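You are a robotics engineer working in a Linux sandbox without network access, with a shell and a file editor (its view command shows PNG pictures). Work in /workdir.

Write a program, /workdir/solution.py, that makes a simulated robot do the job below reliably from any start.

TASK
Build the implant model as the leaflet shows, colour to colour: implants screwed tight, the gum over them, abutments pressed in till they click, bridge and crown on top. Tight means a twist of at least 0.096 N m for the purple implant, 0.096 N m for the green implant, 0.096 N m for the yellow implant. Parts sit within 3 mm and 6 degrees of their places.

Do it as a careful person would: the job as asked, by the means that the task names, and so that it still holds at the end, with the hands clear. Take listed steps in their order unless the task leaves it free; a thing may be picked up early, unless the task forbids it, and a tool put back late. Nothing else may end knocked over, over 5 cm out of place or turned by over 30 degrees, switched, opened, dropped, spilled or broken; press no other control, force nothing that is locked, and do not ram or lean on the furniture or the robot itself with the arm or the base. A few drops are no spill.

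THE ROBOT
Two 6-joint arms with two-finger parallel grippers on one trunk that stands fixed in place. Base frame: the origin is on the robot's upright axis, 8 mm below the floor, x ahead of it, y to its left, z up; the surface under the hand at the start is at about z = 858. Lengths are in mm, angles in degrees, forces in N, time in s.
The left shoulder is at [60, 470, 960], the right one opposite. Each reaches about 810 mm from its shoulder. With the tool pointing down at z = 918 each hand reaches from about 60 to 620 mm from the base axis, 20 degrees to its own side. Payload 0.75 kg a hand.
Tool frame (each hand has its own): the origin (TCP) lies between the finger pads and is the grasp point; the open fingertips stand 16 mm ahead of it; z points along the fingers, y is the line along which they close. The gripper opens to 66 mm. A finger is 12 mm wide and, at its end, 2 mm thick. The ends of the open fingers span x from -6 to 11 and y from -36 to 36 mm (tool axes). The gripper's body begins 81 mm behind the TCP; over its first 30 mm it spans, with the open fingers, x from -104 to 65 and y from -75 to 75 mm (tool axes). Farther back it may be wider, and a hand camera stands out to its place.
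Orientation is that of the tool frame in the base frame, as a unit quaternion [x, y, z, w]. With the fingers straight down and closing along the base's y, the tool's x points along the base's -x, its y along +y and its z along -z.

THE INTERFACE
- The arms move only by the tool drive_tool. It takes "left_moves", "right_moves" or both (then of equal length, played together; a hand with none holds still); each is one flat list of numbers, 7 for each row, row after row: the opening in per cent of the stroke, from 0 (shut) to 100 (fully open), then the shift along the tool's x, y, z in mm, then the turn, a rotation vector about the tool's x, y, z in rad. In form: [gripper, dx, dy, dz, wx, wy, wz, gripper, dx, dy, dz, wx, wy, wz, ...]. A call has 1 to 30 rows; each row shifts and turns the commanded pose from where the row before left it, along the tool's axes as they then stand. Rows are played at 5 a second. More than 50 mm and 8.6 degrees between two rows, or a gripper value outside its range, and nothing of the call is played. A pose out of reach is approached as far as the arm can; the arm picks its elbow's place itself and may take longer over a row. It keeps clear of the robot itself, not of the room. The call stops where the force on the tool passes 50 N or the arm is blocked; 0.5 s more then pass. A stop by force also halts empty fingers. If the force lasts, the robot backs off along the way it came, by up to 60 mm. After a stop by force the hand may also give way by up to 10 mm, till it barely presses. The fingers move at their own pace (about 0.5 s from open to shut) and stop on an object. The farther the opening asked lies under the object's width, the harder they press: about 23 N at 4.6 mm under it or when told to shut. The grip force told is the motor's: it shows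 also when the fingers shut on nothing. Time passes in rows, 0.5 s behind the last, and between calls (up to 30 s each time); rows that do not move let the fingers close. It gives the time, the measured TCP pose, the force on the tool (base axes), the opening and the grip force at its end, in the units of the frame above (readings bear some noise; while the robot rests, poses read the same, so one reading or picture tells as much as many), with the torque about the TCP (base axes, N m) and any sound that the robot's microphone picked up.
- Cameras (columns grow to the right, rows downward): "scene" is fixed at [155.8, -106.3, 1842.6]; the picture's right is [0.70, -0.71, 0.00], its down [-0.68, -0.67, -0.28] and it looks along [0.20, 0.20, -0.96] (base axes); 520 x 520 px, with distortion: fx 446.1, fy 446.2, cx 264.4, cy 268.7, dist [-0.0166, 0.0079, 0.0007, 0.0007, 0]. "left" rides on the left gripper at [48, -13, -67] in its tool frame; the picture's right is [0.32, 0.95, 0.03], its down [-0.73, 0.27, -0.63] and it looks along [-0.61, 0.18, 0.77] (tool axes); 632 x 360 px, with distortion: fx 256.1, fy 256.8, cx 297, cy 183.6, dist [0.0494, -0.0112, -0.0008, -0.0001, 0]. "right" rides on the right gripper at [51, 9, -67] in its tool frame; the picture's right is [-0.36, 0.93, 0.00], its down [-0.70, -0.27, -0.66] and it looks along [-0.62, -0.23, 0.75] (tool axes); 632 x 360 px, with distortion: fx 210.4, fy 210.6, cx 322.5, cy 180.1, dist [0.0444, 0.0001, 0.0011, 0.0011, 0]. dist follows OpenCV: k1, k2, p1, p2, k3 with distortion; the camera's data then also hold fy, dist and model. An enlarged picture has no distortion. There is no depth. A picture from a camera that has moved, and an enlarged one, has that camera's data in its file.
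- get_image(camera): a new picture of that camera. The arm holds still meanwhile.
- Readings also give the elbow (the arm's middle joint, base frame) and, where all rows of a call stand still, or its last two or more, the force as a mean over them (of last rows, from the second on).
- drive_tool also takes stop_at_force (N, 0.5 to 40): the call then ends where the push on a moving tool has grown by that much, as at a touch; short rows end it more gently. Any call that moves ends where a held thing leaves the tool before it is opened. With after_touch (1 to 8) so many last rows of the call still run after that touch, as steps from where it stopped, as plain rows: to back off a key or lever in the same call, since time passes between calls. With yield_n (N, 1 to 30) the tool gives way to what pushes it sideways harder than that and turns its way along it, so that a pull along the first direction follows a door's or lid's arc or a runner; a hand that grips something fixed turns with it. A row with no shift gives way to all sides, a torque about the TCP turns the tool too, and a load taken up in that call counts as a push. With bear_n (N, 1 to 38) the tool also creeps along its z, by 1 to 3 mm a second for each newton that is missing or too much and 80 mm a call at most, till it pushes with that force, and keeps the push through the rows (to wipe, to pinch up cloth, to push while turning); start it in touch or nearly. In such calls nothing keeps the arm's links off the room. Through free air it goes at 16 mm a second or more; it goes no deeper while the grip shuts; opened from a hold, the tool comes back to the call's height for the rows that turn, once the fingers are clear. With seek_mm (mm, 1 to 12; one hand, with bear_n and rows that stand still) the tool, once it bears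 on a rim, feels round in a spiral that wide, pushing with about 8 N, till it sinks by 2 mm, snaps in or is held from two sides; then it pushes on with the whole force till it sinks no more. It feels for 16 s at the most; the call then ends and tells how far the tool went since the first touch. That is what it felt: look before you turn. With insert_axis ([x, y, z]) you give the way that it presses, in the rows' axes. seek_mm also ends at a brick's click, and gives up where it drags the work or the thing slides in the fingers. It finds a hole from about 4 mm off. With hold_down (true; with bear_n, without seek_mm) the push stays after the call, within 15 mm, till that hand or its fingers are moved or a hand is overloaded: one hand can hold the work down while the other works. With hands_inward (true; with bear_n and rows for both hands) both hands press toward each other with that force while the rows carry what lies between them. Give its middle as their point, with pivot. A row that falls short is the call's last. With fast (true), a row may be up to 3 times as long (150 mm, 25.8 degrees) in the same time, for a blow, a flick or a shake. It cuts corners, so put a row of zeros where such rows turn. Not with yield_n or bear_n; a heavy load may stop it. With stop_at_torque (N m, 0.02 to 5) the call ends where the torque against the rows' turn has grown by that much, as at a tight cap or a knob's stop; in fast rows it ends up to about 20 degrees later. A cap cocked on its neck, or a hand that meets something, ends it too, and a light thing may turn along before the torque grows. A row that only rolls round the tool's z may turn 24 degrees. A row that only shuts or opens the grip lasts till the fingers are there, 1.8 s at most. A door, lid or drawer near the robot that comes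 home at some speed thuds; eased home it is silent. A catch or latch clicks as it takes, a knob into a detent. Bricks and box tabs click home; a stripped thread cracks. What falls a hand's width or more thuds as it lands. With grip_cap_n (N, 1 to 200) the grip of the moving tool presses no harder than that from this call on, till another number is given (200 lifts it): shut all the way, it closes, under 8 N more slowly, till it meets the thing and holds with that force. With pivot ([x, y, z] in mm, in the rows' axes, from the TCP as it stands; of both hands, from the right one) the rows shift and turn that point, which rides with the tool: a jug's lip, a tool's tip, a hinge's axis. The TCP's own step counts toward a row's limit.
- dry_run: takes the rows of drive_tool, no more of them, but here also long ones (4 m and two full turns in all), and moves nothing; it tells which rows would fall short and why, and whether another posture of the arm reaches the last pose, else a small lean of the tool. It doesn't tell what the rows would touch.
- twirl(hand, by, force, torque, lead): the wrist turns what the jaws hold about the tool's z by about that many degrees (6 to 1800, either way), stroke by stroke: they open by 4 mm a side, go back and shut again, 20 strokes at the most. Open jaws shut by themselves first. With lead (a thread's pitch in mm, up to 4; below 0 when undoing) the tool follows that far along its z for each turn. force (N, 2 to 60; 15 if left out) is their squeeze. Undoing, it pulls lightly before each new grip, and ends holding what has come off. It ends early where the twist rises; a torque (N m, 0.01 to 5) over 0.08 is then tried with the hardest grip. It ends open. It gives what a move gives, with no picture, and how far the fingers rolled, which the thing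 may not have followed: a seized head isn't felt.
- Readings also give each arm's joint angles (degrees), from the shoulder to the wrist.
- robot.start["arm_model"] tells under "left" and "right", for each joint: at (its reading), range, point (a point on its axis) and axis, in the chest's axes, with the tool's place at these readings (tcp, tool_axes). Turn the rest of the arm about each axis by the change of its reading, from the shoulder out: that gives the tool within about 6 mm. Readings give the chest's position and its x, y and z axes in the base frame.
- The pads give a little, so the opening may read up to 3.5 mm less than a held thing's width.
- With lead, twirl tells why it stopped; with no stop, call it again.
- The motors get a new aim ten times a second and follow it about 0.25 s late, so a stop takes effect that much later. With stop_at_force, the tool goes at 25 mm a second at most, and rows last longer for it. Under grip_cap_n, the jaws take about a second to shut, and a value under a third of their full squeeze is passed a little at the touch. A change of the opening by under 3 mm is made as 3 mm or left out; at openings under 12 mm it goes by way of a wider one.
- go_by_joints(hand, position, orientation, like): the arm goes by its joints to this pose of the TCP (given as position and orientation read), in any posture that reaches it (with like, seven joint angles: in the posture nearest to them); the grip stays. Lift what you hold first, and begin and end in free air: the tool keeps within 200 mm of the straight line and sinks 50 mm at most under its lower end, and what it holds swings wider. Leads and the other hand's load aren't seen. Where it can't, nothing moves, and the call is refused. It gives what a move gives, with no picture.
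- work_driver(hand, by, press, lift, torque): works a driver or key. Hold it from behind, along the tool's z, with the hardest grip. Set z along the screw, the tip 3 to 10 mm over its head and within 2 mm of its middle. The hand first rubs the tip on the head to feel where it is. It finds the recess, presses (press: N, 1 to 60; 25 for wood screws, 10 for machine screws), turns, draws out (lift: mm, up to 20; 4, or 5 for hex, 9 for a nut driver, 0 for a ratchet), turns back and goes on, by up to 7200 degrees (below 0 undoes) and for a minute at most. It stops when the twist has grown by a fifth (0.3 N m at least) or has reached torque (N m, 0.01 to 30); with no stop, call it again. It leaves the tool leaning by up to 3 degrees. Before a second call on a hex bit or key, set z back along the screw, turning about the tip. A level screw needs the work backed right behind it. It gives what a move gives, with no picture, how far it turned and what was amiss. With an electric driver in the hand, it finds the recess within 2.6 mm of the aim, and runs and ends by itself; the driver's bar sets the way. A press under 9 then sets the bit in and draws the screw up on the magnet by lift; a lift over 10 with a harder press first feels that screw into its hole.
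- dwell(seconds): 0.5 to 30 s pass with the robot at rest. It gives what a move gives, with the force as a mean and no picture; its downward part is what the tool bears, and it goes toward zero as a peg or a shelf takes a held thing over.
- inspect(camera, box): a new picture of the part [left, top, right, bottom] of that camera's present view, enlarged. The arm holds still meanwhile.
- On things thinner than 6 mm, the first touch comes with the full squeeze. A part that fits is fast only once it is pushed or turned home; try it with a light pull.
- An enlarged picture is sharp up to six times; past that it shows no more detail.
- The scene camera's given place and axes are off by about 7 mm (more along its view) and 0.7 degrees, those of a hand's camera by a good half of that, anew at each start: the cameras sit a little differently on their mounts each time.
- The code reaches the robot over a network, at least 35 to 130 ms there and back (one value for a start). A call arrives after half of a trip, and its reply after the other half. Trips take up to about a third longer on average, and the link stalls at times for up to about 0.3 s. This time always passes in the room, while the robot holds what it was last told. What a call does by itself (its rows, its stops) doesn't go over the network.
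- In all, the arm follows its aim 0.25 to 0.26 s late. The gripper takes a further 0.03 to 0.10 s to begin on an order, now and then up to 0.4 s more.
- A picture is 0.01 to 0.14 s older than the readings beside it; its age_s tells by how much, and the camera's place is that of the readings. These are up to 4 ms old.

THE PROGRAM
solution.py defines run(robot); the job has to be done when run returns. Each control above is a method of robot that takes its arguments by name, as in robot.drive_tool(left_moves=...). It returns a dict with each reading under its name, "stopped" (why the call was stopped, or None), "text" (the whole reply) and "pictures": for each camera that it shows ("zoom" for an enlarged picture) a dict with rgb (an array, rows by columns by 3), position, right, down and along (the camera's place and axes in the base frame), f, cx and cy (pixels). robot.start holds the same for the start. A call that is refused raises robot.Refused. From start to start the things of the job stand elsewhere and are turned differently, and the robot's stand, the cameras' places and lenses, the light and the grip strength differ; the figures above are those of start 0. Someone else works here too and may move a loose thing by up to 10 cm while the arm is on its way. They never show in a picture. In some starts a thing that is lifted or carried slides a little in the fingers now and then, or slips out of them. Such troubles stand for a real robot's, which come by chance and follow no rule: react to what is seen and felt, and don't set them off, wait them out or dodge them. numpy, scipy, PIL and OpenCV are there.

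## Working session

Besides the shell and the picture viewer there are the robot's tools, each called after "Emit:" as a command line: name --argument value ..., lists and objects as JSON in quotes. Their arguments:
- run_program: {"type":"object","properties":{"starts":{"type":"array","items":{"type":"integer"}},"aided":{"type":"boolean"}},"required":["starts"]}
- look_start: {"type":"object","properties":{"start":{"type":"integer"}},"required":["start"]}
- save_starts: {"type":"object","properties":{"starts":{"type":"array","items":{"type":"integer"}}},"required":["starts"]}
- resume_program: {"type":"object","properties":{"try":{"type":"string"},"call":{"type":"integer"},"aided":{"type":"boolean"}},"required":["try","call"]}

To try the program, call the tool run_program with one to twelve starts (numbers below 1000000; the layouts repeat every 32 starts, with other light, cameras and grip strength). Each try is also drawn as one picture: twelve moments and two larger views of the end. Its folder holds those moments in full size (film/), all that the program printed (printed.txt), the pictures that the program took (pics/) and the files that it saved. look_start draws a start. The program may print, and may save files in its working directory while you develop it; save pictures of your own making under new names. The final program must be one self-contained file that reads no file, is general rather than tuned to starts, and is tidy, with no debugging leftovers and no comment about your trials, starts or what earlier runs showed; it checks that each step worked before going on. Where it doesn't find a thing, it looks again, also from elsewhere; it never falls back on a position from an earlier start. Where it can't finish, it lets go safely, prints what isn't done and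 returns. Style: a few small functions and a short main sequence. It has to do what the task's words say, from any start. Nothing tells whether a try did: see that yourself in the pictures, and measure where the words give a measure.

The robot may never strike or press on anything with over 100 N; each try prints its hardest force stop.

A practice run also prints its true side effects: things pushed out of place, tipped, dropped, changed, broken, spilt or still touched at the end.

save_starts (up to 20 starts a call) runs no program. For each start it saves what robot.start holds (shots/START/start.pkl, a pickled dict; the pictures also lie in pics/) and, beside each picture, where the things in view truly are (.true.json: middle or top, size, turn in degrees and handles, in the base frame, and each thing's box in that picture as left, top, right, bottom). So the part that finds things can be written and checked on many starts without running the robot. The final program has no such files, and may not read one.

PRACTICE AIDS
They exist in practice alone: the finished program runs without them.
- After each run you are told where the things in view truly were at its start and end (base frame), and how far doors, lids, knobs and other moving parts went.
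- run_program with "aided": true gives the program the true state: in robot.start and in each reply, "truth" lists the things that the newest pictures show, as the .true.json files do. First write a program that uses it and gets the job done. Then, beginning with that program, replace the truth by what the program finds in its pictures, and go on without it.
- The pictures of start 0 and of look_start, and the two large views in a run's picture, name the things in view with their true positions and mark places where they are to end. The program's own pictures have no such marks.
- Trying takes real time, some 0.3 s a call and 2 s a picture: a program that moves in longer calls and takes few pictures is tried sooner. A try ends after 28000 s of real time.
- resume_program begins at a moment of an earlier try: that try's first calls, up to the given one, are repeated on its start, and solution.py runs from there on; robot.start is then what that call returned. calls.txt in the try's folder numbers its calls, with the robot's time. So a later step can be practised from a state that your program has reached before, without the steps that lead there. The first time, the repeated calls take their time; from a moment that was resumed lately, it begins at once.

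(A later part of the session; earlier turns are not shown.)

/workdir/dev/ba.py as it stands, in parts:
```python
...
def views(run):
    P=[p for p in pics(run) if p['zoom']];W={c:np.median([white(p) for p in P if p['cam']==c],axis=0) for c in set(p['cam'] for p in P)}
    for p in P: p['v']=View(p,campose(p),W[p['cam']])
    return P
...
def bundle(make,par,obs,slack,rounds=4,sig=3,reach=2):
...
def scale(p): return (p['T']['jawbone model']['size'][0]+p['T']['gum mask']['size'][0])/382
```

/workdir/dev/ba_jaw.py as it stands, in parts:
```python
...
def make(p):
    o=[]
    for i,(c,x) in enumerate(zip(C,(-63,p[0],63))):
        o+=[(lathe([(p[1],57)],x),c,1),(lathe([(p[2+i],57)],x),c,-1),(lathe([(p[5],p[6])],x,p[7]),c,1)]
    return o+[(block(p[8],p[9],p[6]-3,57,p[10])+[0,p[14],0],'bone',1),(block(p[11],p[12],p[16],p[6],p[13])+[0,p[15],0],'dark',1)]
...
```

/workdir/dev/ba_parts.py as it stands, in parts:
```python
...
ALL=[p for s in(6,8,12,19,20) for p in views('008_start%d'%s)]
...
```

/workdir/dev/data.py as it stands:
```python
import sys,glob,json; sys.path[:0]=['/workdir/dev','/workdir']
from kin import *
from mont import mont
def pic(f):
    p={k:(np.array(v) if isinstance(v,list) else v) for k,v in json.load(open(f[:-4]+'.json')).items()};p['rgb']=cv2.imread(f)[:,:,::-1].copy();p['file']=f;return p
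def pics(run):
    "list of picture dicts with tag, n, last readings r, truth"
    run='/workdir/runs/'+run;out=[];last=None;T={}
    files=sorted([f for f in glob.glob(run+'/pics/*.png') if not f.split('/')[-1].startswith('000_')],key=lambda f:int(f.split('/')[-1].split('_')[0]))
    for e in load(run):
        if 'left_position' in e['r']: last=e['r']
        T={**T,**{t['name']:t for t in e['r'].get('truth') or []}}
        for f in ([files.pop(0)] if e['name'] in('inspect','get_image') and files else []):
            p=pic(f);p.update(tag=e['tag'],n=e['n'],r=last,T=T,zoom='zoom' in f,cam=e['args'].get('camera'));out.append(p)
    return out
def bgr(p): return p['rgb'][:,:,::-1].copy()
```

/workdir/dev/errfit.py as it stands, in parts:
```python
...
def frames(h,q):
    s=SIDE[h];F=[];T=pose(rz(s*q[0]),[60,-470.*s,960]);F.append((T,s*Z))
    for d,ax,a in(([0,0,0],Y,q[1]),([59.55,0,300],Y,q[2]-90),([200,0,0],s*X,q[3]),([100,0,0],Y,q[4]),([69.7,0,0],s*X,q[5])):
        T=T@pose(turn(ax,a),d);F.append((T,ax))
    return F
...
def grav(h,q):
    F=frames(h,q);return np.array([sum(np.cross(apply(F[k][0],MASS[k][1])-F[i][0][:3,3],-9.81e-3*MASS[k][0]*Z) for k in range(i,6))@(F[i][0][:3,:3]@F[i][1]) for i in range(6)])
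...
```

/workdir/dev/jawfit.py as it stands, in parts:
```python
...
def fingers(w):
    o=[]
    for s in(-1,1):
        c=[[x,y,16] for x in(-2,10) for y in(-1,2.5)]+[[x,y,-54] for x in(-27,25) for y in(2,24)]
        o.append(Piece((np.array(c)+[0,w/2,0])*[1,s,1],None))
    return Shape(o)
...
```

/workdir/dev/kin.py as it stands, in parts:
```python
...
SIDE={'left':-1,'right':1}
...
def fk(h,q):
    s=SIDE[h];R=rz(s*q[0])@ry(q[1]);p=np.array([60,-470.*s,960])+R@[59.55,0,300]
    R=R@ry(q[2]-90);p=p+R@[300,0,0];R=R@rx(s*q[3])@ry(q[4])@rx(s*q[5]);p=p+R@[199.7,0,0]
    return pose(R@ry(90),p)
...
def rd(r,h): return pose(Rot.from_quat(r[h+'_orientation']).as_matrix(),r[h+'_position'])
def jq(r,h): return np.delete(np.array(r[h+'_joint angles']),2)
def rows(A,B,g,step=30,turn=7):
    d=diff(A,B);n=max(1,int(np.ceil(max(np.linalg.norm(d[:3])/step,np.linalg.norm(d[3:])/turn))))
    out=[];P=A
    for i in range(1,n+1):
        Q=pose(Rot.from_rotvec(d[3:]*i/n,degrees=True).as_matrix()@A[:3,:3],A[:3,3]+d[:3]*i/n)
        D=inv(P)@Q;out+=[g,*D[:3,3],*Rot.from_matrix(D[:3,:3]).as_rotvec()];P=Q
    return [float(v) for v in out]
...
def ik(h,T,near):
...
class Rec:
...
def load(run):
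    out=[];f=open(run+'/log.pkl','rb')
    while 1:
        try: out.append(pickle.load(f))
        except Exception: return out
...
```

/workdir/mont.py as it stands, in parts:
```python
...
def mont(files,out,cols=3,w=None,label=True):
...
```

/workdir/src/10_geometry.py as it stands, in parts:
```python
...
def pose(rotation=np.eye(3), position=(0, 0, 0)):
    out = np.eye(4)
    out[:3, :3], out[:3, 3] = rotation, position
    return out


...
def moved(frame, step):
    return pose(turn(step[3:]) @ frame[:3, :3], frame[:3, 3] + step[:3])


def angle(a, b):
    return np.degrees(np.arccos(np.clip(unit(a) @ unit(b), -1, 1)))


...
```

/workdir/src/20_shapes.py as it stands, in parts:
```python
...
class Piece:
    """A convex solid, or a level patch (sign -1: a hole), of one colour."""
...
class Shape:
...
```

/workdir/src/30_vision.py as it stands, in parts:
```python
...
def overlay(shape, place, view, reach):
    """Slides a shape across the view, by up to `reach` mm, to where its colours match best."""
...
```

```bash
cd /workdir/dev && cat ../runs/010_start6/out.txt; cat > /tmp/v.py <<'E'
from errfit import *
for run in('010_start6','010_start10'):
    L=load('/workdir/runs/'+run)
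    for h in SIDE:
        A=[]
        for e in L:
            if e['tag'].startswith('lag') and h+'_moves' in e['args']:
                q=ik(h,rd(e['r'],h),jq(e['r'],h));k,d=map(int,e['tag'].split()[1:]);A.append([ik(h,e['C'][h],q)-q,grav(h,q),d*np.array([1,1,-1,1,1,1]),[k]*6])
        A=np.array(A);print(run,h)
        for j in range(6):
            o=[]
            for m in(A[:,3,0]==1)|(A[:,3,0]==0),A[:,3,0]>1:
                y,g,d=A[m,:3,j].T;M=np.c_[d*0+1,g,d,d*abs(g)];x=np.linalg.solve(M.T@M+1e-3*np.eye(4),M.T@y);o+=[x,'%.2f'%(y-M@x).std()]
            print('  ',j,*o,'g %.1f..%.1f'%(g.min(),g.max()))
E
python - < /tmp/v.py
```

```text
{'left_position': [289.9, 22.8, 1069.5], 'left_orientation': [0.0, 1.0, 0.007, -0.004], 'left_contact_force': [1.8, -3.9, 3.9], 'left_moment': [0.16, 0.07, 0.0], 'left_gripper_width': 66.1, 'left_grip_force': 0.1, 'left_joint angles': [62.8, 35.6, 0.0, 34.9, 0.0, 110.4, 62.8], 'left_elbow': [161.9, 271.9, 1169.2]}
{'stopped': None, 'text': 'every row is in reach', 'every row is in reach': '', 'truth': [{'name': 'gum mask', 'centre': [401.0, -402.0, 850.0], 'size': [170.0, 47.0, 15.0], 'yaw': -24.0, 'tilt': 0, 'foot_top_z': [843.0, 858.0]}, {'name': 'single crown', 'centre': [530.0, 107.0, 859.0], 'size': [38.0, 37.0, 33.0], 'yaw': 94.0, 'tilt': 0, 'foot_top_z': [843.0, 876.0]}, {'name': 'dental bridge', 'centre': [486.0, 244.0, 859.0], 'size': [125.0, 38.0, 33.0], 'yaw': -126.0, 'tilt': 0, 'foot_top_z': [843.0, 876.0]}, {'name': 'purple implant', 'centre': [400.0, 3.0, 853.0], 'size': [24.0, 24.0, 43.0], 'yaw': -83.0, 'tilt': 81, 'foot_top_z': [835.0, 872.0]}, {'name': 'green implant', 'centre': [554.0, -245.0, 854.0], 'size': [24.0, 24.0, 43.0], 'yaw': 162.0, 'tilt': 83, 'foot_top_z': [839.0, 868.0]}, {'name': 'yellow implant',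 'centre': [436.0, 135.0, 853.0], 'size': [24.0, 24.0, 43.0], 'yaw': -22.0, 'tilt': 79, 'foot_top_z': [833.0, 873.0]}, {'name': 'green abutment', 'centre': [328.0, -246.0, 852.0], 'size': [22.0, 22.0, 30.0], 'yaw': -145.0, 'tilt': 103, 'foot_top_z': [836.0, 869.0]}, {'name': 'yellow abutment', 'centre': [405.0, -325.0, 858.0], 'size': [22.0, 22.0, 30.0], 'yaw': 159.0, 'tilt': 172, 'foot_top_z': [842.0, 875.0]}, {'name': 'purple abutment', 'centre': [518.0, -145.0, 852.0], 'size': [22.0, 22.0, 30.0], 'yaw': -180.0, 'tilt': 103, 'foot_top_z': [836.0, 869.0]}, {'name': 'abutment stand', 'centre': [426.0, -292.0, 853.0], 'size': [47.0, 166.0, 20.0], 'yaw': -92.0, 'tilt': 0, 'foot_top_z': [843.0, 863.0]}, {'name': 'implant stand', 'centre': [493.0, 29.0, 861.0], 'size': [47.0, 166.0, 36.0], 'yaw': -112.0, 'tilt': 0, 'foot_top_z': [843.0, 878.0]}, {'name': 'jawbone model', 'centre': [439.0, -130.0, 871.0], 'size': [208.0, 99.0, 56.0], 'yaw': -100.0, 'tilt': 0, 'foot_top_z': [843.0, 899.0]}, {'name': 'end lamp lower arm', 'centre': [691.0, -288.0, 1120.0], 'moves': 'turns', 'axis': [0.42, -0.91, 0.0], 'pivot': [657.0, -304.0, 918.0], 'now': 0.0, 'shut_open': [-30.0, 30.0]}, {'name': 'end lamp swivel', 'centre': [657.0, -304.0, 888.0], 'moves': 'turns', 'axis': [0.0, 0.0, 1.0], 'pivot': [657.0, -304.0, 843.0], 'now': 0.0, 'shut_open': [-70.0, 70.0]}, {'name': 'implant model leaflet', 'centre': [712.0, -13.0, 972.0], 'size': [410.0, 188.0, 259.0], 'yaw': -94.0, 'tilt': 0, 'foot_top_z': [843.0, 1102.0]}], 'pictures': {}}
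gbj left [ 85. -12. 100.   0.  92.   0.] lag [ 0.14 -1.56  0.19 -0.02 -0.17 -0.38] t 2.1 1.5
gbj right [ 85. -12. 100.   0.  92.   0.] lag [ 0.29 -1.79  0.29 -0.01 -0.2  -0.22] t 2.0 1.4
clock: 4.1
left_position: [86.4, 172.6, 1069.3]
left_orientation: [0.673, 0.74, 0.01, -0.01]
left_contact_force: [0.7, -11.0, 5.4]
left_moment: [0.23, 0.05, 0.02]
left_gripper_width: 66.1
left_grip_force: 0.0
left_joint angles: [85.0, -10.5, 0.0, 99.9, -0.1, 92.2, 0.3]
left_elbow: [60.0, 466.2, 1266.1]
right_position: [87.6, -171.8, 1068.8]
right_orientation: [-0.672, 0.74, -0.01, -0.011]
right_contact_force: [1.8, 11.3, 4.2]
right_moment: [0.07, -0.04, -0.01]
right_gripper_width: 66.1
right_grip_force: 0.0
right_joint angles: [84.7, -10.2, 0.0, 99.7, 0.0, 92.2, 0.1]
right_elbow: [59.9, -465.0, 1265.8]
chest position: [0.2, 0.1, 960.0]
chest axes: [[1.0, 0.0, 0.0], [0.0, 1.0, 0.0], [0.0, 0.0, 1.0]]
gbj left [ 85. -12. 100.   0.  92.   0.] lag [ 0.03 -1.56  0.16  0.07 -0.21 -0.4 ] t 0.8 0.5
zero row [ 0.03 -1.56  0.16  0.07 -0.21 -0.4 ]
gbj left [ 84.97 -10.44  99.84  -0.07  92.21   0.4 ] lag [ 0.04 -0.   -0.05  0.    0.06  0.04] t 0.8 0.9
gbj left [ 85. -12. 100.   0.  92.   0.] lag [-0.01 -1.54  0.01 -0.01 -0.18  0.12] t 0.8 0.6
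0.1 [-0.1  -2.42  0.9   0.31 -0.63 -0.27]
0.1 [-0.08 -2.28  0.47  0.36 -0.08 -0.2 ]
0.1 [-0.12 -2.38  0.53  0.25 -0.17 -0.33]
0.1 [-0.22 -2.48  0.63  0.15 -0.27 -0.43]
0.1 [-0.11 -2.25  0.38  0.04 -0.21 -0.42]
0.3 [-0.33 -2.31  0.55  0.27 -0.04 -0.36]
0.3 [-0.34 -2.34  0.6   0.   -0.15 -0.59]
0.3 [-0.49 -2.43  0.64  0.22 -0.26 -0.52]
0.3 [-0.4  -2.2   0.4   0.27  0.01 -0.17]
0.3 [-0.21 -2.23  0.29  0.06 -0.   -0.14]
gbj right [ 85. -12. 100.   0.  92.   0.] lag [ 0.15 -1.7   0.14 -0.01 -0.14 -0.12] t 0.8 0.4
zero row [ 0.15 -1.7   0.14 -0.01 -0.14 -0.12]
gbj right [ 84.85 -10.3   99.86   0.01  92.14   0.12] lag [ 0.06  0.02 -0.1  -0.08 -0.01  0.06] t 0.8 0.4
gbj right [ 85. -12. 100.   0.  92.   0.] lag [ 0.14 -1.59  0.06 -0.   -0.18  0.03] t 0.8 0.4
0.1 [-0.17 -1.71  0.52 -0.05 -0.42 -0.48]
0.1 [-0.05 -1.83  0.45 -0.06 -0.5  -0.3 ]
0.1 [ 0.05 -1.9   0.48 -0.1  -0.57 -0.19]
0.1 [-0.07 -1.52  0.35  0.16 -0.39 -0.27]
0.1 [-0.22 -1.57  0.44  0.18 -0.42 -0.27]
0.3 [-0.   -1.55  0.22 -0.12 -0.47 -0.18]
0.3 [-0.15 -1.69  0.49  0.04 -0.52 -0.12]
0.3 [-0.05 -1.4   0.11  0.02 -0.29 -0.21]
0.3 [ 0.07 -1.78  0.5   0.   -0.63  0.  ]
0.3 [-0.09 -1.53  0.44  0.06 -0.4  -0.25]
193.36680364608765
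010_start6 left
   0 [0.05 0.   0.15 0.  ] 0.11 [-0.04  0.    0.22  0.  ] 0.24 g 0.0..0.0
   1 [-0.3  -0.19  0.63  0.06] 0.16 [-0.63 -0.09  0.5   0.08] 0.25 g 1.9..8.1
   2 [ 0.75 -0.27  0.76 -0.07] 0.24 [ 2.58 -0.86  0.21  0.09] 0.46 g 3.0..3.8
   3 [ 0.04 -0.52  0.28 -0.21] 0.14 [ 0.04 -0.74  0.24 -0.01] 0.14 g -0.4..0.5
   4 [ 0.02 -0.26  0.26 -0.16] 0.15 [0.11 0.24 0.27 0.35] 0.26 g -0.3..0.4
   5 [ 0.02 -0.99  0.13 -0.47] 0.14 [-0.12 -0.35  0.25 -0.23] 0.31 g -0.1..0.1
010_start6 right
   0 [-0.02  0.    0.09  0.  ] 0.13 [-0.07  0.    0.17  0.  ] 0.18 g 0.0..0.0
   1 [-0.18 -0.17  0.47  0.12] 0.12 [-0.08 -0.21  0.25  0.18] 0.22 g 2.6..6.3
   2 [ 0.47 -0.22  0.61 -0.02] 0.19 [ 0.88 -0.31  0.41  0.05] 0.35 g 2.9..3.8
   3 [ 0.04 -0.74  0.2   0.08] 0.13 [ 0.11 -0.59  0.31 -0.07] 0.19 g -0.5..0.5
   4 [-0.13  0.01  0.3  -0.03] 0.23 [-0.15 -0.35  0.29  0.28] 0.29 g -0.3..0.4
   5 [-0.07 -0.59  0.12 -0.28] 0.21 [-0.17 -1.88  0.28 -1.17] 0.28 g -0.1..0.1
010_start10 left
   0 [0.05 0.   0.14 0.  ] 0.11 [0.04 0.   0.26 0.  ] 0.16 g 0.0..0.0
   1 [-0.51 -0.15  0.69  0.08] 0.19 [-0.5  -0.16  0.8   0.05] 0.19 g 2.0..8.2
   2 [ 0.61 -0.23  0.27  0.09] 0.29 [-0.1  -0.01  1.68 -0.34] 0.33 g 3.0..3.8
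   3 [ 0.08 -0.6   0.21  0.09] 0.13 [ 0.06 -0.78  0.2   0.29] 0.14 g -0.4..0.5
   4 [-0.02 -0.37  0.3  -0.12] 0.18 [-0.02 -0.35  0.24  0.3 ] 0.24 g -0.3..0.4
   5 [0.05 0.94 0.11 0.65] 0.18 [-0.   -2.88  0.22  1.91] 0.26 g -0.1..0.1
010_start10 right
   0 [-0.03  0.    0.12  0.  ] 0.10 [-0.08  0.    0.22  0.  ] 0.17 g 0.0..0.0
   1 [-0.02 -0.22  0.56  0.11] 0.15 [-0.29 -0.14  0.66  0.1 ] 0.21 g 2.6..6.2
   2 [-0.54  0.08  0.36  0.06] 0.22 [ 0.69 -0.3   0.06  0.16] 0.37 g 2.9..3.8
   3 [ 0.12 -0.56  0.22 -0.13] 0.23 [ 0.09 -0.73  0.31 -0.  ] 0.22 g -0.5..0.5
   4 [-0.12 -0.02  0.38 -0.02] 0.19 [-0.1   0.22  0.33  0.46] 0.24 g -0.3..0.4
   5 [-0.08 -0.29  0.19 -0.83] 0.27 [-0.14 -0.46  0.25 -1.21] 0.34 g -0.1..0.1
```

```bash
cd /workdir && cat > solution.py <<'E'
import sys; sys.path.insert(0,'/workdir/dev')
from kin import *
PARK=np.array([85,-12,100,0,92,0.])
def run(robot):
    sys.stdout=open('out.txt','w',buffering=1)
    t0=time.time();R=Rec(robot);rng=np.random.default_rng(0)
    def Q(h): return ik(h,rd(R.r,h),jq(R.r,h))
    def gbj(h,q):
        T=fk(h,q);R.C[h]=T
        return R.go_by_joints(hand=h,position=T[:3,3].tolist(),orientation=Rot.from_matrix(T[:3,:3]).as_quat().tolist(),like=np.insert(q,2,0).tolist())
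    def play(h,qs):
        m=[];A=R.C[h]
        for q in qs: B=fk(h,q);m+=rows(A,B,100,45,8);A=B
        R.C[h]=A;return R.drive_tool(**{h+'_moves':m})
    for h in SIDE: r=gbj(h,PARK)
    h='right';q=np.array([50,15,70,20,70,0.]);gbj(h,q)
    for j,st,tail in((0,.1,1),(0,.1,3),(2,.2,1),(4,.15,1)):
        for d in(1,-1):
            for i in range(14): R.tag='step';q=q+d*st*np.eye(6)[j];play(h,[q]*tail)
    for d in(1,-1):
        for i in range(14): R.tag='step';q=q+d*.1*np.eye(6)[0];gbj(h,q)
    for i in range(10): play(h,[q])
    for i in range(10): gbj(h,q)
    print(time.time()-t0)
E
```

```text
(no output)
```

Emit:
run_program --starts '[6]' --aided true

```text
start 6: the program ran to its end; ended at 142 s after 163 calls; force stops 0; side effects: none; picture: runs/011_start6/film.png
truly, at the start (base frame, mm): gum mask middle [401.0, -402.0, 850.0], turned -24.0 degrees; single crown middle [530.0, 107.0, 859.0], turned 94.0 degrees; dental bridge middle [486.0, 244.0, 859.0], turned -126.0 degrees; purple implant middle [400.0, 3.0, 853.0], turned -83.0 degrees; green implant middle [554.0, -245.0, 854.0], turned 162.0 degrees; yellow implant middle [436.0, 135.0, 853.0], turned -22.0 degrees; green abutment middle [328.0, -246.0, 852.0], turned -145.0 degrees; yellow abutment middle [405.0, -325.0, 858.0], turned 159.0 degrees; purple abutment middle [518.0, -145.0, 852.0], turned -180.0 degrees; abutment stand middle [426.0, -292.0, 853.0], turned -92.0 degrees; implant stand middle [493.0, 29.0, 861.0], turned -112.0 degrees; jawbone model middle [439.0, -130.0, 871.0], turned -100.0 degrees; end lamp lower arm middle [691.0, -288.0, 1120.0], turned to 0.0 degrees (shut -30.0, open 30.0); end lamp swivel middle [657.0, -304.0, 888.0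], turned to 0.0 degrees (shut -70.0, open 70.0); implant model leaflet middle [712.0, -13.0, 972.0], turned -94.0 degrees
truly, at the end (base frame, mm): gum mask middle [401.0, -402.0, 850.0], turned -24.0 degrees; single crown middle [530.0, 107.0, 859.0], turned 94.0 degrees; dental bridge middle [486.0, 244.0, 859.0], turned -126.0 degrees; purple implant middle [400.0, 3.0, 853.0], turned -83.0 degrees; green implant middle [554.0, -245.0, 854.0], turned 162.0 degrees; yellow implant middle [436.0, 135.0, 853.0], turned -22.0 degrees; yellow abutment middle [405.0, -325.0, 858.0], turned 159.0 degrees; purple abutment middle [518.0, -145.0, 852.0], turned -180.0 degrees; jawbone model middle [439.0, -130.0, 871.0], turned -100.0 degrees; implant stand middle [493.0, 29.0, 861.0], turned -112.0 degrees; abutment stand middle [426.0, -292.0, 853.0], turned -92.0 degrees; implant model leaflet middle [712.0, -13.0, 972.0], turned -94.0 degrees; end lamp lower arm middle [691.0, -288.0, 1120.0], turned to 0.0 degrees (shut -30.0, open 30.0)
truly, parts that move: end lamp lower arm turns from -30 (shut) to 30 (open) degrees: 0 at the start, 0 to 0 on the way, 0 at the end; end lamp swivel turns from -70 (shut) to 70 (open) degrees: 0 at the start, 0 to 0 on the way, 0 at the end
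```

```bash
cd /workdir/dev && cat > plot.py <<'E'
import numpy as np,cv2
def plot(rows,out='/workdir/tmp/a.png',W=1400,H=150):
    im=np.full((H*len(rows),W,3),255,np.uint8)
    for k,ser in enumerate(rows):
        lo=min(np.min(s) for s in ser);hi=max(np.max(s) for s in ser)+1e-9
        for s,c in zip(ser,[(0,0,255),(200,0,0),(0,150,0)]):
            p=np.int32(np.c_[np.linspace(60,W-5,len(s)),H*k+H-8-(np.array(s)-lo)/(hi-lo)*(H-16)]);cv2.polylines(im,[p],False,c,1,cv2.LINE_AA)
            for u in p: cv2.circle(im,u,2,c,-1)
        cv2.putText(im,'%.2f'%hi,(0,H*k+14),0,.45,0);cv2.putText(im,'%.2f'%lo,(0,H*k+H-6),0,.45,0);im[H*k]=0
    cv2.imwrite(out,im)
E
cat > /tmp/v.py <<'E'
from ba import *
from plot import plot
L=[e for e in load('/workdir/runs/011_start6') if e['tag']=='step'];h='right'
q=np.array([jq(e['r'],h) for e in L]);a=np.array([ik(h,e['C'][h],q[0]) for e in L]);q2=np.array([ik(h,rd(e['r'],h),q[0]) for e in L])
plot([[a[:,j],q[:,j],q2[:,j]] for j in range(6)])
E
python - < /tmp/v.py
```

```text
(no output)
```

View /workdir/tmp/a.png

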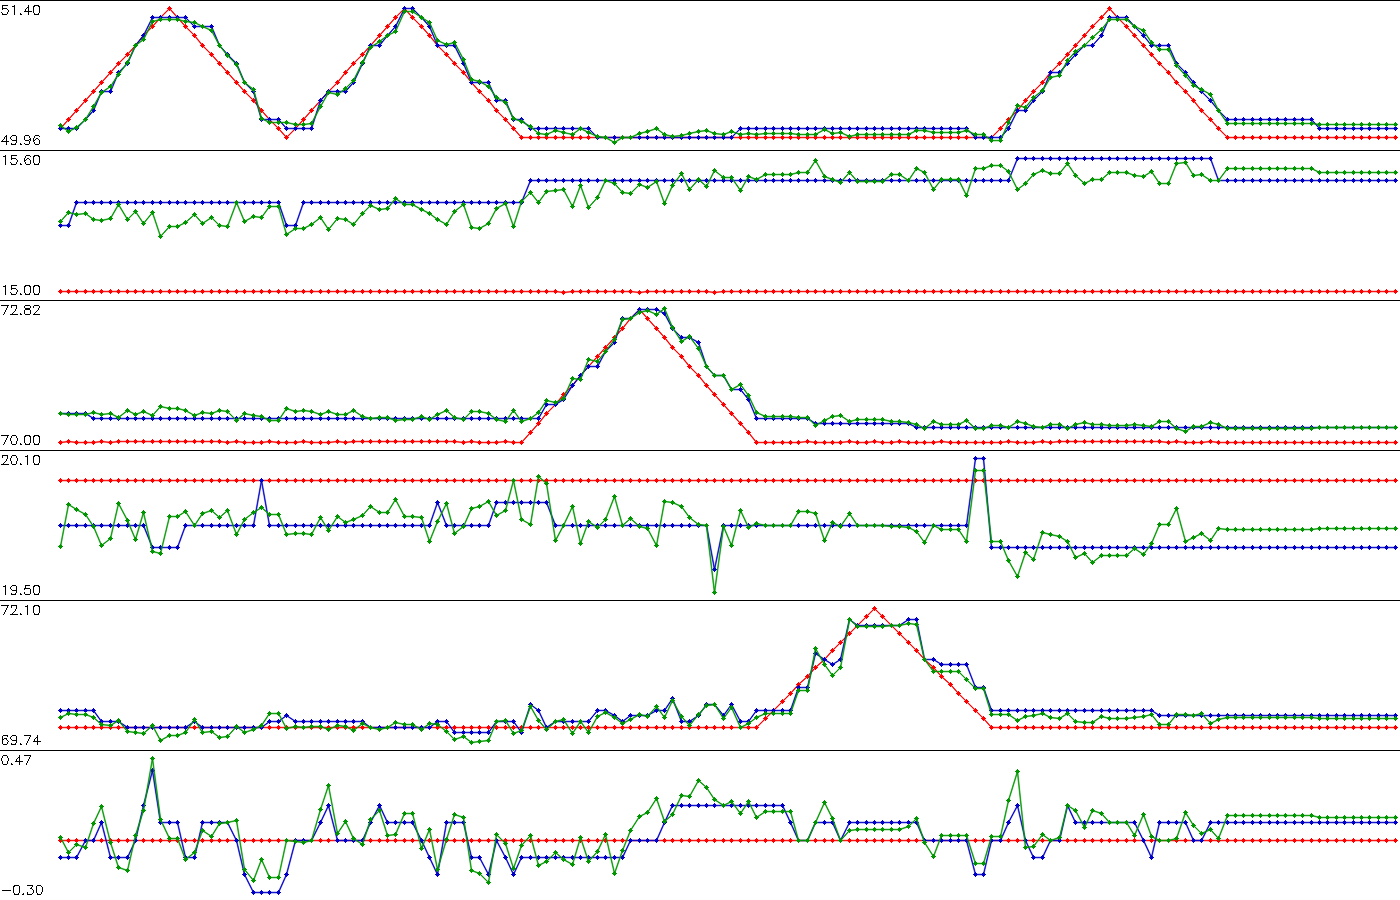

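```bash
cd /workdir
cd dev && cat > /tmp/v.py <<'E'
from ba import *
for s in range(22):
    T={}
    for f in glob.glob('/workdir/shots/%d/pics/*.true.json'%s)+glob.glob('/workdir/shots/%d/*.true.json'%s):
        d=json.load(open(f));d=d if isinstance(d,list) else d.get('things',d)
        T.update({t['name']:t for t in d})
    if 'jawbone model' not in T: print(s,list(T)[:3]);continue
    j=T['jawbone model'];c=np.array(j['centre']);o='%2d jaw %d,%d'%(s,c[0],c[1])
    D=lambda p:min(np.hypot(p[0]-60,p[1]-y) for y in(470,-470))
    o+=' holes '+'/'.join('%d'%D(c+rz(j['yaw'])[:,0]*x*.96) for x in(-63,-21,63))
    for k,t in sorted(T.items()):
        if k in('gum mask','single crown','dental bridge') or (k.endswith(('implant','abutment')) and (D(t['centre'])>570 or t['centre'][0]-c[0]>110)):
            p=t['centre'];o+=' | %s %d'%(''.join(w[0] for w in k.split()),D(p))+(' (%d,%d)'%(p[0]-c[0],p[1]-c[1]) if p[0]-c[0]>110 else '')
    t=T.get('implant model leaflet')
    if t: o+=' || leaf %d,%d yaw %d'%(*(t['centre']-c)[:2],t['yaw'])
    print(o)
E
python - < /tmp/v.py
```

```text
 0 jaw 423,24 holes 538/562/558 | db 435 | ga 613 | gm 420 | pi 517 (132,295) | sc 485 (116,367) | ya 566 (117,-194) | yi 601
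 1 jaw 353,-148 holes 483/450/391 | db 391 | gm 305 | sc 487 | ya 574 (118,79)
 2 jaw 385,-45 holes 567/553/481 | db 342 | gm 476 (122,-259) | pa 604 | sc 584 (151,176) | ya 623 (154,116) || leaf 286,151 yaw -97
3 []
 4 jaw 401,33 holes 509/539/557 | db 309 | ga 630 (144,-100) | gm 413 | pi 544 (121,149) | sc 411 | yi 611 || leaf 256,135 yaw -96
 5 jaw 451,-35 holes 585/597/549 | db 425 | gm 489 | pa 673 (155,-41) | sc 439 || leaf 211,182 yaw -88
 6 jaw 439,-130 holes 557/525/463 | db 482 | gi 542 (115,-115) | gm 347 | pi 577 | sc 593 || leaf 273,117 yaw -94
 7 jaw 413,-46 holes 578/567/504 | db 512 | gi 504 (117,332) | gm 386 | pa 524 (135,-231) | sc 401 | ya 617 | yi 618 || leaf 263,118 yaw -95
 8 jaw 498,-85 holes 620/595/550 | db 532 | ga 617 (135,-156) | gm 558 | sc 481 | ya 701 (130,26)
 9 jaw 429,-60 holes 604/568/500 | db 473 | ga 646 | gi 596 | gm 363 | sc 537
10 jaw 360,35 holes 481/512/534 | db 338 | ga 563 (154,-172) | gm 401 | sc 392 | ya 478 (114,-265) || leaf 252,188 yaw -90
11 jaw 427,-126 holes 550/518/458 | db 442 | gm 429 | sc 578
12 jaw 424,-15 holes 561/591/534 | db 472 | ga 552 (137,-222) | gm 431 | pa 623 | sc 351
13 jaw 438,-6 holes 570/594/545 | db 672 (112,-3) | gm 393 | pa 615 | sc 422
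14 jaw 419,64 holes 493/525/592 | db 448 | gi 649 (122,-30) | gm 465 | pa 667 (132,-82) | sc 345 || leaf 266,145 yaw -90
15 jaw 391,-67 holes 574/539/469 | db 512 | gm 305 | pi 466 (114,397) | sc 401 | ya 571 | yi 629 || leaf 254,120 yaw -94
16 jaw 369,-63 holes 564/528/459 | db 409 | gi 487 (118,297) | gm 426 | sc 418 | ya 492 (132,-188) || leaf 253,95 yaw -93
17 jaw 397,-135 holes 527/492/424 | db 501 | gi 607 (117,69) | gm 308 | pi 568 (135,288) | sc 498 | yi 601 (123,218)
18 jaw 438,-140 holes 538/513/469 | db 435 | gm 460 | pa 565 (162,-163) | sc 526 | ya 651 (111,100) || leaf 243,163 yaw -85
19 jaw 420,-27 holes 562/585/529 | db 441 | gi 626 | gm 414 | pa 542 (149,-254) | sc 384 | ya 668 (206,-88) || leaf 233,220 yaw -82
20 jaw 419,-36 holes 568/577/522 | db 420 | gm 485 | pa 548 (153,-238) | pi 577 | sc 281 | yi 615 || leaf 258,142 yaw -95
21 jaw 414,-84 holes 577/541/471 | db 559 (124,263) | gm 336 | sc 615 (222,336) | yi 663 (116,83) || leaf 274,64 yaw -107
```

```bash
cd /workdir/dev && cat > ba_tooth.py <<'E'
import sys; sys.argv=['','none']
exec(open('ba_parts.py').read().split('ims=[]')[0])
ALL+=[p for s in(6,10) for p in views('009_start%d'%s)]
def tooth(p,k,x=0,n=48):
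    a=np.linspace(0,2*np.pi,n,endpoint=False);r=(abs(np.cos(a))**p[0]+abs(np.sin(a))**p[0])**(-1/p[0]);o=[]
    for z,rr,w in zip([0,5,11,18,p[1],p[2]],p[3:9],[0,0,0,p[9],p[10],p[11]]): o.append(np.c_[x+rr*r*np.cos(a),(1+p[12]/20)*rr*r*np.sin(a),z-w*np.cos(k*a)+w*p[13]/3*np.sin(a)])
    return np.vstack(o)
def run(name,make,par):
    obs=[];slack=[10,10,10,3,3,3]
    for p in ALL:
        if not p['tag'].endswith(name): continue
        t=p['T'][name];s=scale(p);sh=Shape([Piece(c*s,*r) for c,*r in make(par)],.3);v=p['v']
        if p['cam']!='scene':
            import jawfit;v.blockers=[(jawfit.fingers(66),rd(p['r'],p['cam']))]
        T=overlay(sh,pose(rz(t['yaw']),[*t['centre'][:2],t['foot_top_z'][0]]),v,35);T,q=fit(sh,T,[v],slack,5)
        if q>.4: obs.append([v,T,s])
    par,ims=bundle(make,par,obs,slack,8,sig=1)
    if 'crown' in name:
        for v,T,s in obs:
            sh=Shape([Piece(c*s,*r) for c,*r in make(par)],.1);print('%.0f'%angle(v.eye-T[:3,3],Z),np.array([fit(sh,T@pose(rz(a)),[v],[10,10,10,1,1,5],4)[1] for a in(0,90,180,270)]),end=' ')
    return ims
a=run('single crown',lambda p:[(tooth(p,2),'ivory')],[2.6,25,30.5,13,16.8,18.5,19,17.8,14.8,0,1,2,0,0])
b=run('dental bridge',lambda p:[(tooth(p,4,x),'ivory') for x in(-42,0,42)],[3,25,30,15.5,18.5,20.3,21.3,20.9,18.5,0,1.4,2.6,-2.4,0])
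mont(a[-9:]+b[-9:],'/workdir/tmp/a.png',6,260)
E
python ba_tooth.py
```

```text
par [ 2.52 25.16 31.17 13.   17.42 17.95 18.32 17.49 14.95 -5.63 -1.4   1.27  1.23  0.13] 
score [0.9  0.82 0.88 0.85 0.96 0.83 0.81 0.87 0.87 0.82 0.83 0.87 0.81 0.83 0.78 0.87 0.78 0.86 0.85 0.81 0.81] 
miss [0.34 0.45 0.33 0.54 0.27 0.35 0.46 0.42 0.45 0.35 0.44 0.34 0.36 0.28 0.63 0.44 0.6  0.29 0.39 0.47 0.66]
20 [0.9  0.56 0.9  0.56] 35 [0.82 0.39 0.82 0.39] 29 [0.88 0.46 0.88 0.46] 17 [0.86 0.53 0.86 0.53] 20 [0.96 0.71 0.95 0.71] 17 [0.83 0.67 0.83 0.66] 38 [0.83 0.37 0.81 0.37] 17 [0.87 0.54 0.88 0.56] 12 [0.87 0.55 0.87 0.55] 16 [0.81 0.68 0.81 0.68] 24 [0.83 0.53 0.83 0.53] 30 [0.87 0.45 0.88 0.42] 30 [0.81 0.46 0.8  0.54] 29 [0.83 0.53 0.83 0.53] 40 [0.79 0.47 0.78 0.49] 39 [0.88 0.46 0.88 0.46] 39 [0.78 0.37 0.78 0.39] 26 [0.86 0.49 0.86 0.5 ] 27 [0.84 0.46 0.83 0.44] 40 [0.8  0.41 0.8  0.41] 41 [0.8  0.35 0.8  0.33] par [ 3.2  25.29 29.4  15.81 18.55 19.73 20.89 21.18 18.7   0.58  0.16  3.43 -2.47  0.23] 
score [0.85 0.84 0.84 0.81 0.86 0.89 0.76 0.89 0.89 0.91 0.87 0.67 0.71] 
miss [0.2  0.28 0.28 0.36 0.21 0.31 0.34 0.25 0.24 0.2  0.29 0.71 0.53]
```

View /workdir/tmp/a.png

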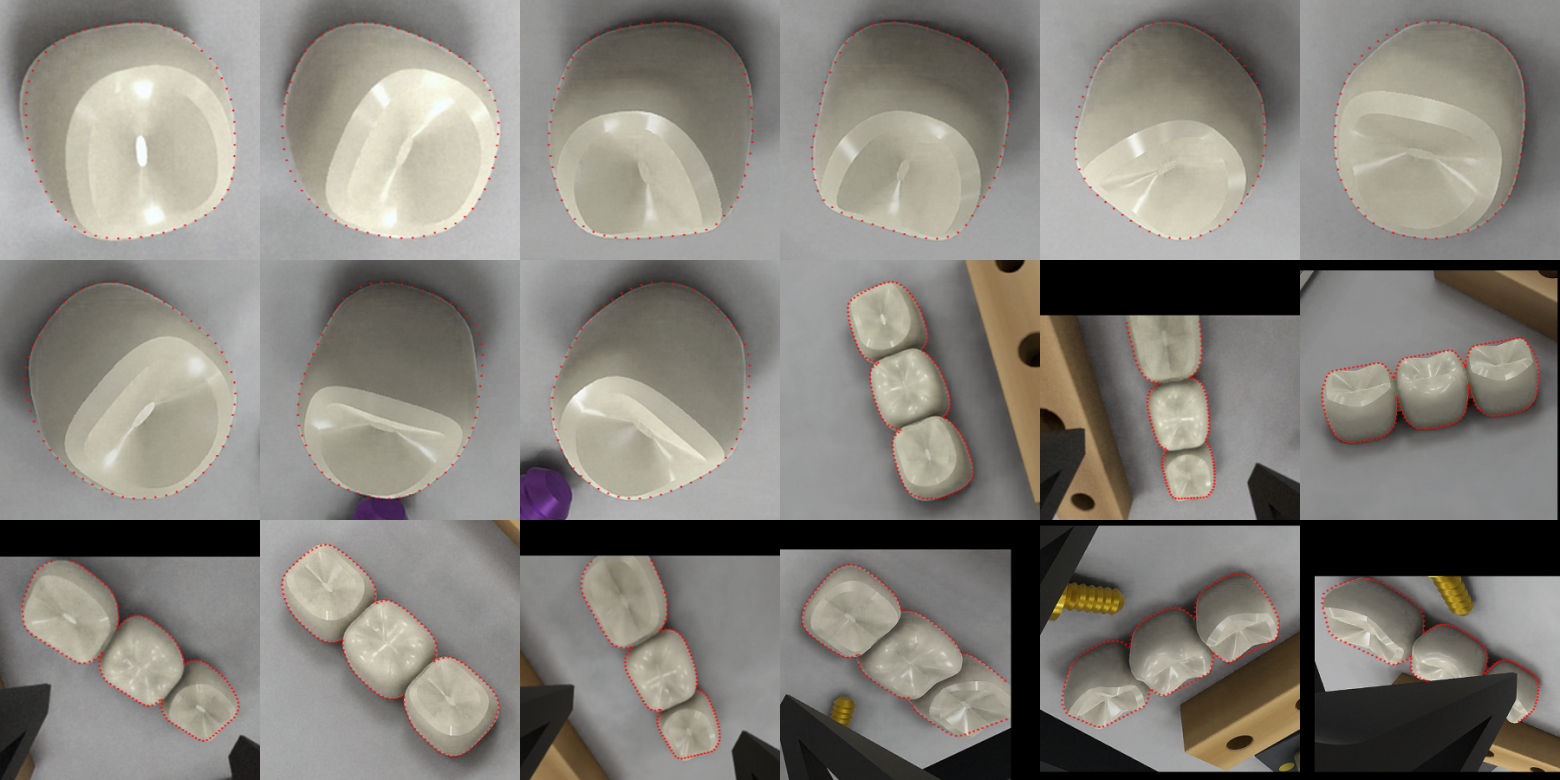

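```bash
cd /workdir/dev && cat > /tmp/v.py <<'E'
exec(open('ba_tooth.py').read().split("a=run('single")[0].replace("if 'crown' in name","if 0"))
def tooth(p,k,x=0,n=48):
    a=np.linspace(0,2*np.pi,n,endpoint=False);e=p[0];r=(abs(np.cos(a))**e+abs(np.sin(a))**e)**(-1/e);o=[]
    for z,rx_,ry_,w in zip([0,6,13,20,p[1],p[2]],p[3:9],p[9:15],[0,0,0,0,p[15],p[16]]): o.append(np.c_[x+rx_*r*np.cos(a),ry_*r*np.sin(a),z-w*np.cos(k*a)])
    return np.vstack(o)
a=run('single crown',lambda p:[(tooth(p,2),'ivory')],[2.6,26,30,13,17.5,19,19,17.8,14.8,13,17.5,19,19,17.8,14.8,2,3])
b=run('dental bridge',lambda p:[(tooth(p,4,x),'ivory') for x in(-42,0,42)],[3,26,30,15.5,19,21,21,20,18,13.5,17,19,19,18,16,2,3])
mont(a[-9:]+b[-3:],'/workdir/tmp/a.png',6,260)
E
python - < /tmp/v.py
cat > ba_finger2.py <<'E'
from errfit import *
# camera from kinematics only -> finger geometry in the tool frame
def finger(p,w,s):
    o=[[x,y,p[8]] for x in(p[0],p[1]) for y in (0,p[2])]+[[p[3],p[5],-14],[p[4],p[5],-14],[p[3],p[6],-14],[p[4],p[7],-14]]
    return (np.array(o)+[0,w/2+p[9],0])*[1,s,1]
par=[-0.73,8.94,1.6,-11.2,15,2.9,9,15,16,0]
for (run,h),O in D.items():
    O=[o for o in O if o['score']>.72]
    for o in O: o['qq']=ik(h,o['M'],o['q']);o['E']=inv(o['M'])@o['cam'];o['Z']=inv(o['cam'])@o['T']
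    def res(x):
        J=moved(O[0]['T0'],x[12:18]);r=[gap(J,fk(h,o['qq']+x[:6])@moved(o['E'],x[6:12])@pose(o['Z'][:3,:3],o['Z'][:3,3]*(1+x[18]))) for o in O]
        return np.r_[(np.array(r)/[.4,.4,.4,.2,.2,.2]).ravel(),x/np.r_[[3]*6,5,5,5,.5,.5,.5,.4,.4,.4,.01,.01,.4,.003]]
    x=least_squares(res,np.zeros(19),max_nfev=10,loss='soft_l1').x
    P=[p for p in views(run) if p['tag']==h+' jaw'][::3];E=moved(O[0]['E'],x[6:12]);vs=[p['v'] for p in P]
    for v in vs: v.camera=E;v.eye=E[:3,3]
    print(run,h,x[6:12],x[12:19])
    for dy in(0,-.5,-1,-1.5):
        par[9]=dy;sh=Shape([Piece(finger(par,66,s),'dark') for s in(-1,1)])
        T,q=fit(sh,np.eye(4),vs,[3,3,3,.01,.01,.01],4);print('   ',dy,T[:3,3],'%.2f'%q)
E
python ba_finger2.py
```

```text
par [ 2.5  26.69 31.05 12.92 16.55 17.72 18.52 18.38 16.57 13.08 18.84 18.78 18.42 17.42 15.23  1.26  2.85] 
score [0.99 0.96 0.99 0.99 0.98 0.98 0.95 0.98 0.98 0.98 0.97 0.98 0.96 0.97 0.92 0.93 0.97 0.98 0.96 0.94 0.94] 
miss [0.16 0.24 0.15 0.14 0.15 0.27 0.32 0.1  0.16 0.25 0.21 0.17 0.18 0.17 0.33 0.45 0.27 0.23 0.24 0.38 0.38]
par [ 3.23 25.88 29.52 15.86 18.74 20.12 21.15 20.67 18.52 15.15 18.96 18.99 18.69 17.65 15.11  1.    3.74] 
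score [1.   0.92 0.98 0.89 1.   0.91 0.76 0.93 0.99 0.93 0.63 0.91 0.74 0.8 ] 
miss [0.13 0.15 0.14 0.14 0.12 0.19 0.39 0.17 0.13 0.15 0.6  0.24 0.46 0.45]
009_start6 left [ 0.23  0.65  0.06 -1.12  0.26  1.01] [-0.05  0.03 -0.12 -0.01 -0.    0.83  0.01]
    0 [-2.28 -4.01  7.27] 0.41
    -0.5 [-1.6  -4.19  5.66] 0.40
    -1 [-0.91 -4.39  3.99] 0.40
    -1.5 [-0.22 -4.6   2.31] 0.40
009_start6 right [-0.04  0.2  -0.01 -0.71 -0.05  0.48] [ 0.02  0.05 -0.05 -0.12 -0.09  0.67 -0.01]
    0 [-0.72 -3.78  2.43] 0.39
    -0.5 [ 0.01 -3.41  0.97] 0.39
    -1 [ 0.75 -3.05 -0.56] 0.38
    -1.5 [ 1.52 -2.69 -2.2 ] 0.38
009_start10 left [-0.05  0.11  0.01 -0.57 -0.32 -0.42] [ 0.02  0.03  0.01  0.    0.   -0.15  0.01]
    0 [ 0.87 -0.04 -3.7 ] 0.57
    -0.5 [ 1.51 -0.25 -5.11] 0.59
    -1 [ 2.15 -0.45 -6.56] 0.58
    -1.5 [ 2.78 -0.66 -7.93] 0.58
009_start10 right [ 0.01 -0.04  0.03  0.2   0.06  0.46] [ 0.03  0.01  0.04 -0.06 -0.06  0.28  0.01]
    0 [ 1.13  1.99 -6.33] 0.48
    -0.5 [ 1.83  2.2  -7.68] 0.47
    -1 [ 2.52  2.39 -9.23] 0.47
    -1.5 [  3.25   2.56 -10.54] 0.47
```

```bash
cd /workdir/dev && sed -i "s/max_nfev=10,loss='soft_l1'/max_nfev=20,method='trf',x_scale=np.r_[[1]*15,.01,.01,1,.003]/; s/for dy in(0,-.5,-1,-1.5)/for dy in(0,-1)/; s/x\[12:19\])/x[12:18],'%.4f'%x[18])/" ba_finger2.py && python ba_finger2.py
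cat > ba_leaf.py <<'E'
from ba import *
obs=[]
def make(p): return [(np.array([[x,y+d,z] for x in(-p[0],p[0]) for y,z in((p[1],p[4]),(p[2],p[3])) for d in(0,.5)]),'paper')]
par=[203,-93,40,257,1]
for s in(6,8,12,19,20):
    for p in views('008_start%d'%s):
        if 'leaflet' in p['tag']:
            t=p['T']['implant model leaflet'];k=scale(p);print(t['size'],'%.3f'%k);k=t['size'][0]/407
            T=pose(rz(t['yaw']),[*t['centre'][:2],t['foot_top_z'][0]]);obs.append([p['v'],T,k])
par,ims=bundle(make,par,obs,[7,7,3,.3,.3,.5],6,sig=np.array([1,1,30,1,.1]),reach=25)
mont(ims+[cv2.cvtColor(np.uint8(o[0].map('paper')*255),8) for o in obs],'/workdir/tmp/a.png',len(ims),300)
E
python ba_leaf.py
```

```text
009_start6 left [ 2.62  4.24 -3.79 -0.43 -0.23  0.02] [-1.68  2.56 -0.28 -0.   -0.    0.63] 0.0051
    0 [-0.37 -0.23  1.18] 0.58
    -1 [ 0.97 -0.61 -1.86] 0.59
009_start6 right [ 1.19  4.12  0.16 -0.07 -0.47  0.03] [-0.57 -0.42  0.6  -0.01  0.   -0.61] -0.0037
    0 [-0.37 -0.07  1.03] 0.46
    -1 [ 1.15  0.67 -1.93] 0.46
009_start10 left [-1.03  0.62  5.12 -0.35 -0.66 -0.06] [-0.3   0.35  0.59  0.01 -0.01  0.46] -0.0019
    0 [-0.64 -0.24  1.56] 0.55
    -1 [ 0.7  -0.62 -1.45] 0.58
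009_start10 right [-1.35 -2.8   6.61 -0.03 -0.28  0.07] [ 0.87  1.53  0.51 -0.01 -0.   -0.38] -0.0027
    0 [-0.66 -0.04  0.22] 0.53
    -1 [ 0.73  0.34 -2.57] 0.54
[410.0, 188.0, 259.0] 0.990
[391.0, 179.0, 247.0] 0.948
[407.0, 187.0, 257.0] 1.000
par [203.29 -93.01  50.82 256.31   1.01] 
score [0.94 0.71 0.95] 
miss [0.14 0.14 0.11]
```

View /workdir/tmp/a.png

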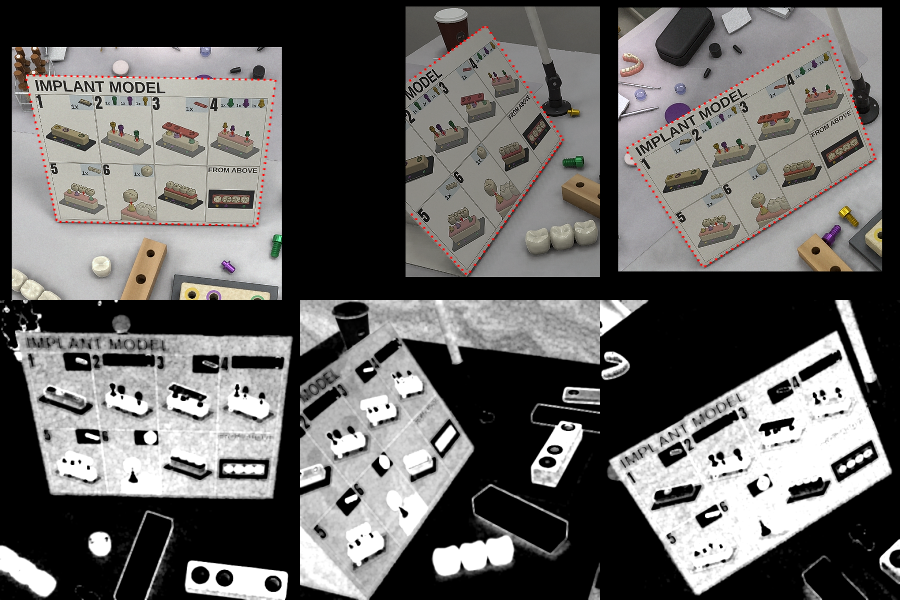

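```bash
cd /workdir/dev && cat > /tmp/v.py <<'E'
from errfit import *
for run in('010_start6','010_start10'):
    L=load('/workdir/runs/'+run)
    for h in SIDE:
        A=[]
        for e in L:
            if e['tag'].startswith('lag') and h+'_moves' in e['args']:
                r=e['r'];q=jq(r,h);F=frames(h,q);p=np.array(r[h+'_position'])
                tau=[(np.cross(p-T[:3,3],r[h+'_contact_force'])/1000+r[h+'_moment'])@(T[:3,:3]@ax) for T,ax in F]
                A.append([ik(h,e['C'][h],q)-q,grav(h,q),tau])
        A=np.array(A);o=[]
        for j in range(6):
            l,g,t=A[:,:,j].T;M=np.c_[t,g,g*0+1];x=np.linalg.solve(M.T@M+1e-6*np.eye(3),M.T@l);o.append('%s %.2f'%(x,(l-M@x).std()))
        print(run,h,*o)
P=pics('009_start6');a,b=[p for p in P if p['tag']=='left single crown'][:2]
print({k:v for k,v in a.items() if k not in('rgb','r','T')});print({k:v for k,v in b.items() if k not in('rgb','r','T')})
E
python - < /tmp/v.py
```

```text
010_start6 left [-0.02  0.    0.  ] 0.26 [ 0.52 -0.11 -0.79] 0.88 [-0.15 -0.52  1.54] 0.40 [-0.07 -0.64  0.04] 0.26 [ 0.13 -0.08  0.04] 0.24 [-2.4  -0.64 -0.  ] 0.29
010_start6 right [ 0.05  0.   -0.04] 0.21 [-0.03 -0.03 -0.79] 1.01 [-0.17 -0.19  0.44] 0.30 [-0.23 -0.74  0.05] 0.27 [ 0.17 -0.21 -0.15] 0.27 [-2.11 -0.38 -0.08] 0.29
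010_start10 left [-0.03  0.    0.05] 0.25 [-0.08 -0.1  -0.71] 1.08 [-0.16 -0.13  0.31] 0.36 [-0.15 -0.68  0.08] 0.28 [ 0.11 -0.43 -0.02] 0.26 [-2.08 -1.02  0.06] 0.33
010_start10 right [ 0.04  0.   -0.06] 0.22 [ 0.3  -0.03 -0.9 ] 1.04 [-0.17 -0.12  0.14] 0.30 [-0.23 -0.77  0.07] 0.29 [ 0.21  0.09 -0.1 ] 0.21 [-0.96  0.21 -0.05] 0.34
{'position': array([ 484.3,   35. , 1011.2]), 'right': array([-0.97,  0.06, -0.25]), 'down': array([-0.1,  0.8,  0.6]), 'along': array([ 0.24,  0.6 , -0.76]), 'f': 231.5, 'cx': 331.9, 'cy': 177.8, 'fy': 231.4, 'dist': array([ 0.06, -0.  ,  0.  ,  0.  ,  0.  ]), 'model': 'radial', 'age_s': 0.025, 'file': '/workdir/runs/009_start6/pics/144_left.png', 'tag': 'left single crown', 'n': 122, 'zoom': False, 'cam': 'left'}
{'position': array([ 484.3,   35. , 1011.2]), 'right': array([-0.97,  0.06, -0.25]), 'down': array([-0.1,  0.8,  0.6]), 'along': array([ 0.24,  0.6 , -0.76]), 'f': 686.7, 'cx': 323.1, 'cy': 330.2, 'age_s': 0.029, 'file': '/workdir/runs/009_start6/pics/145_zoom.png', 'tag': 'left single crown', 'n': 123, 'zoom': True, 'cam': 'left'}
```

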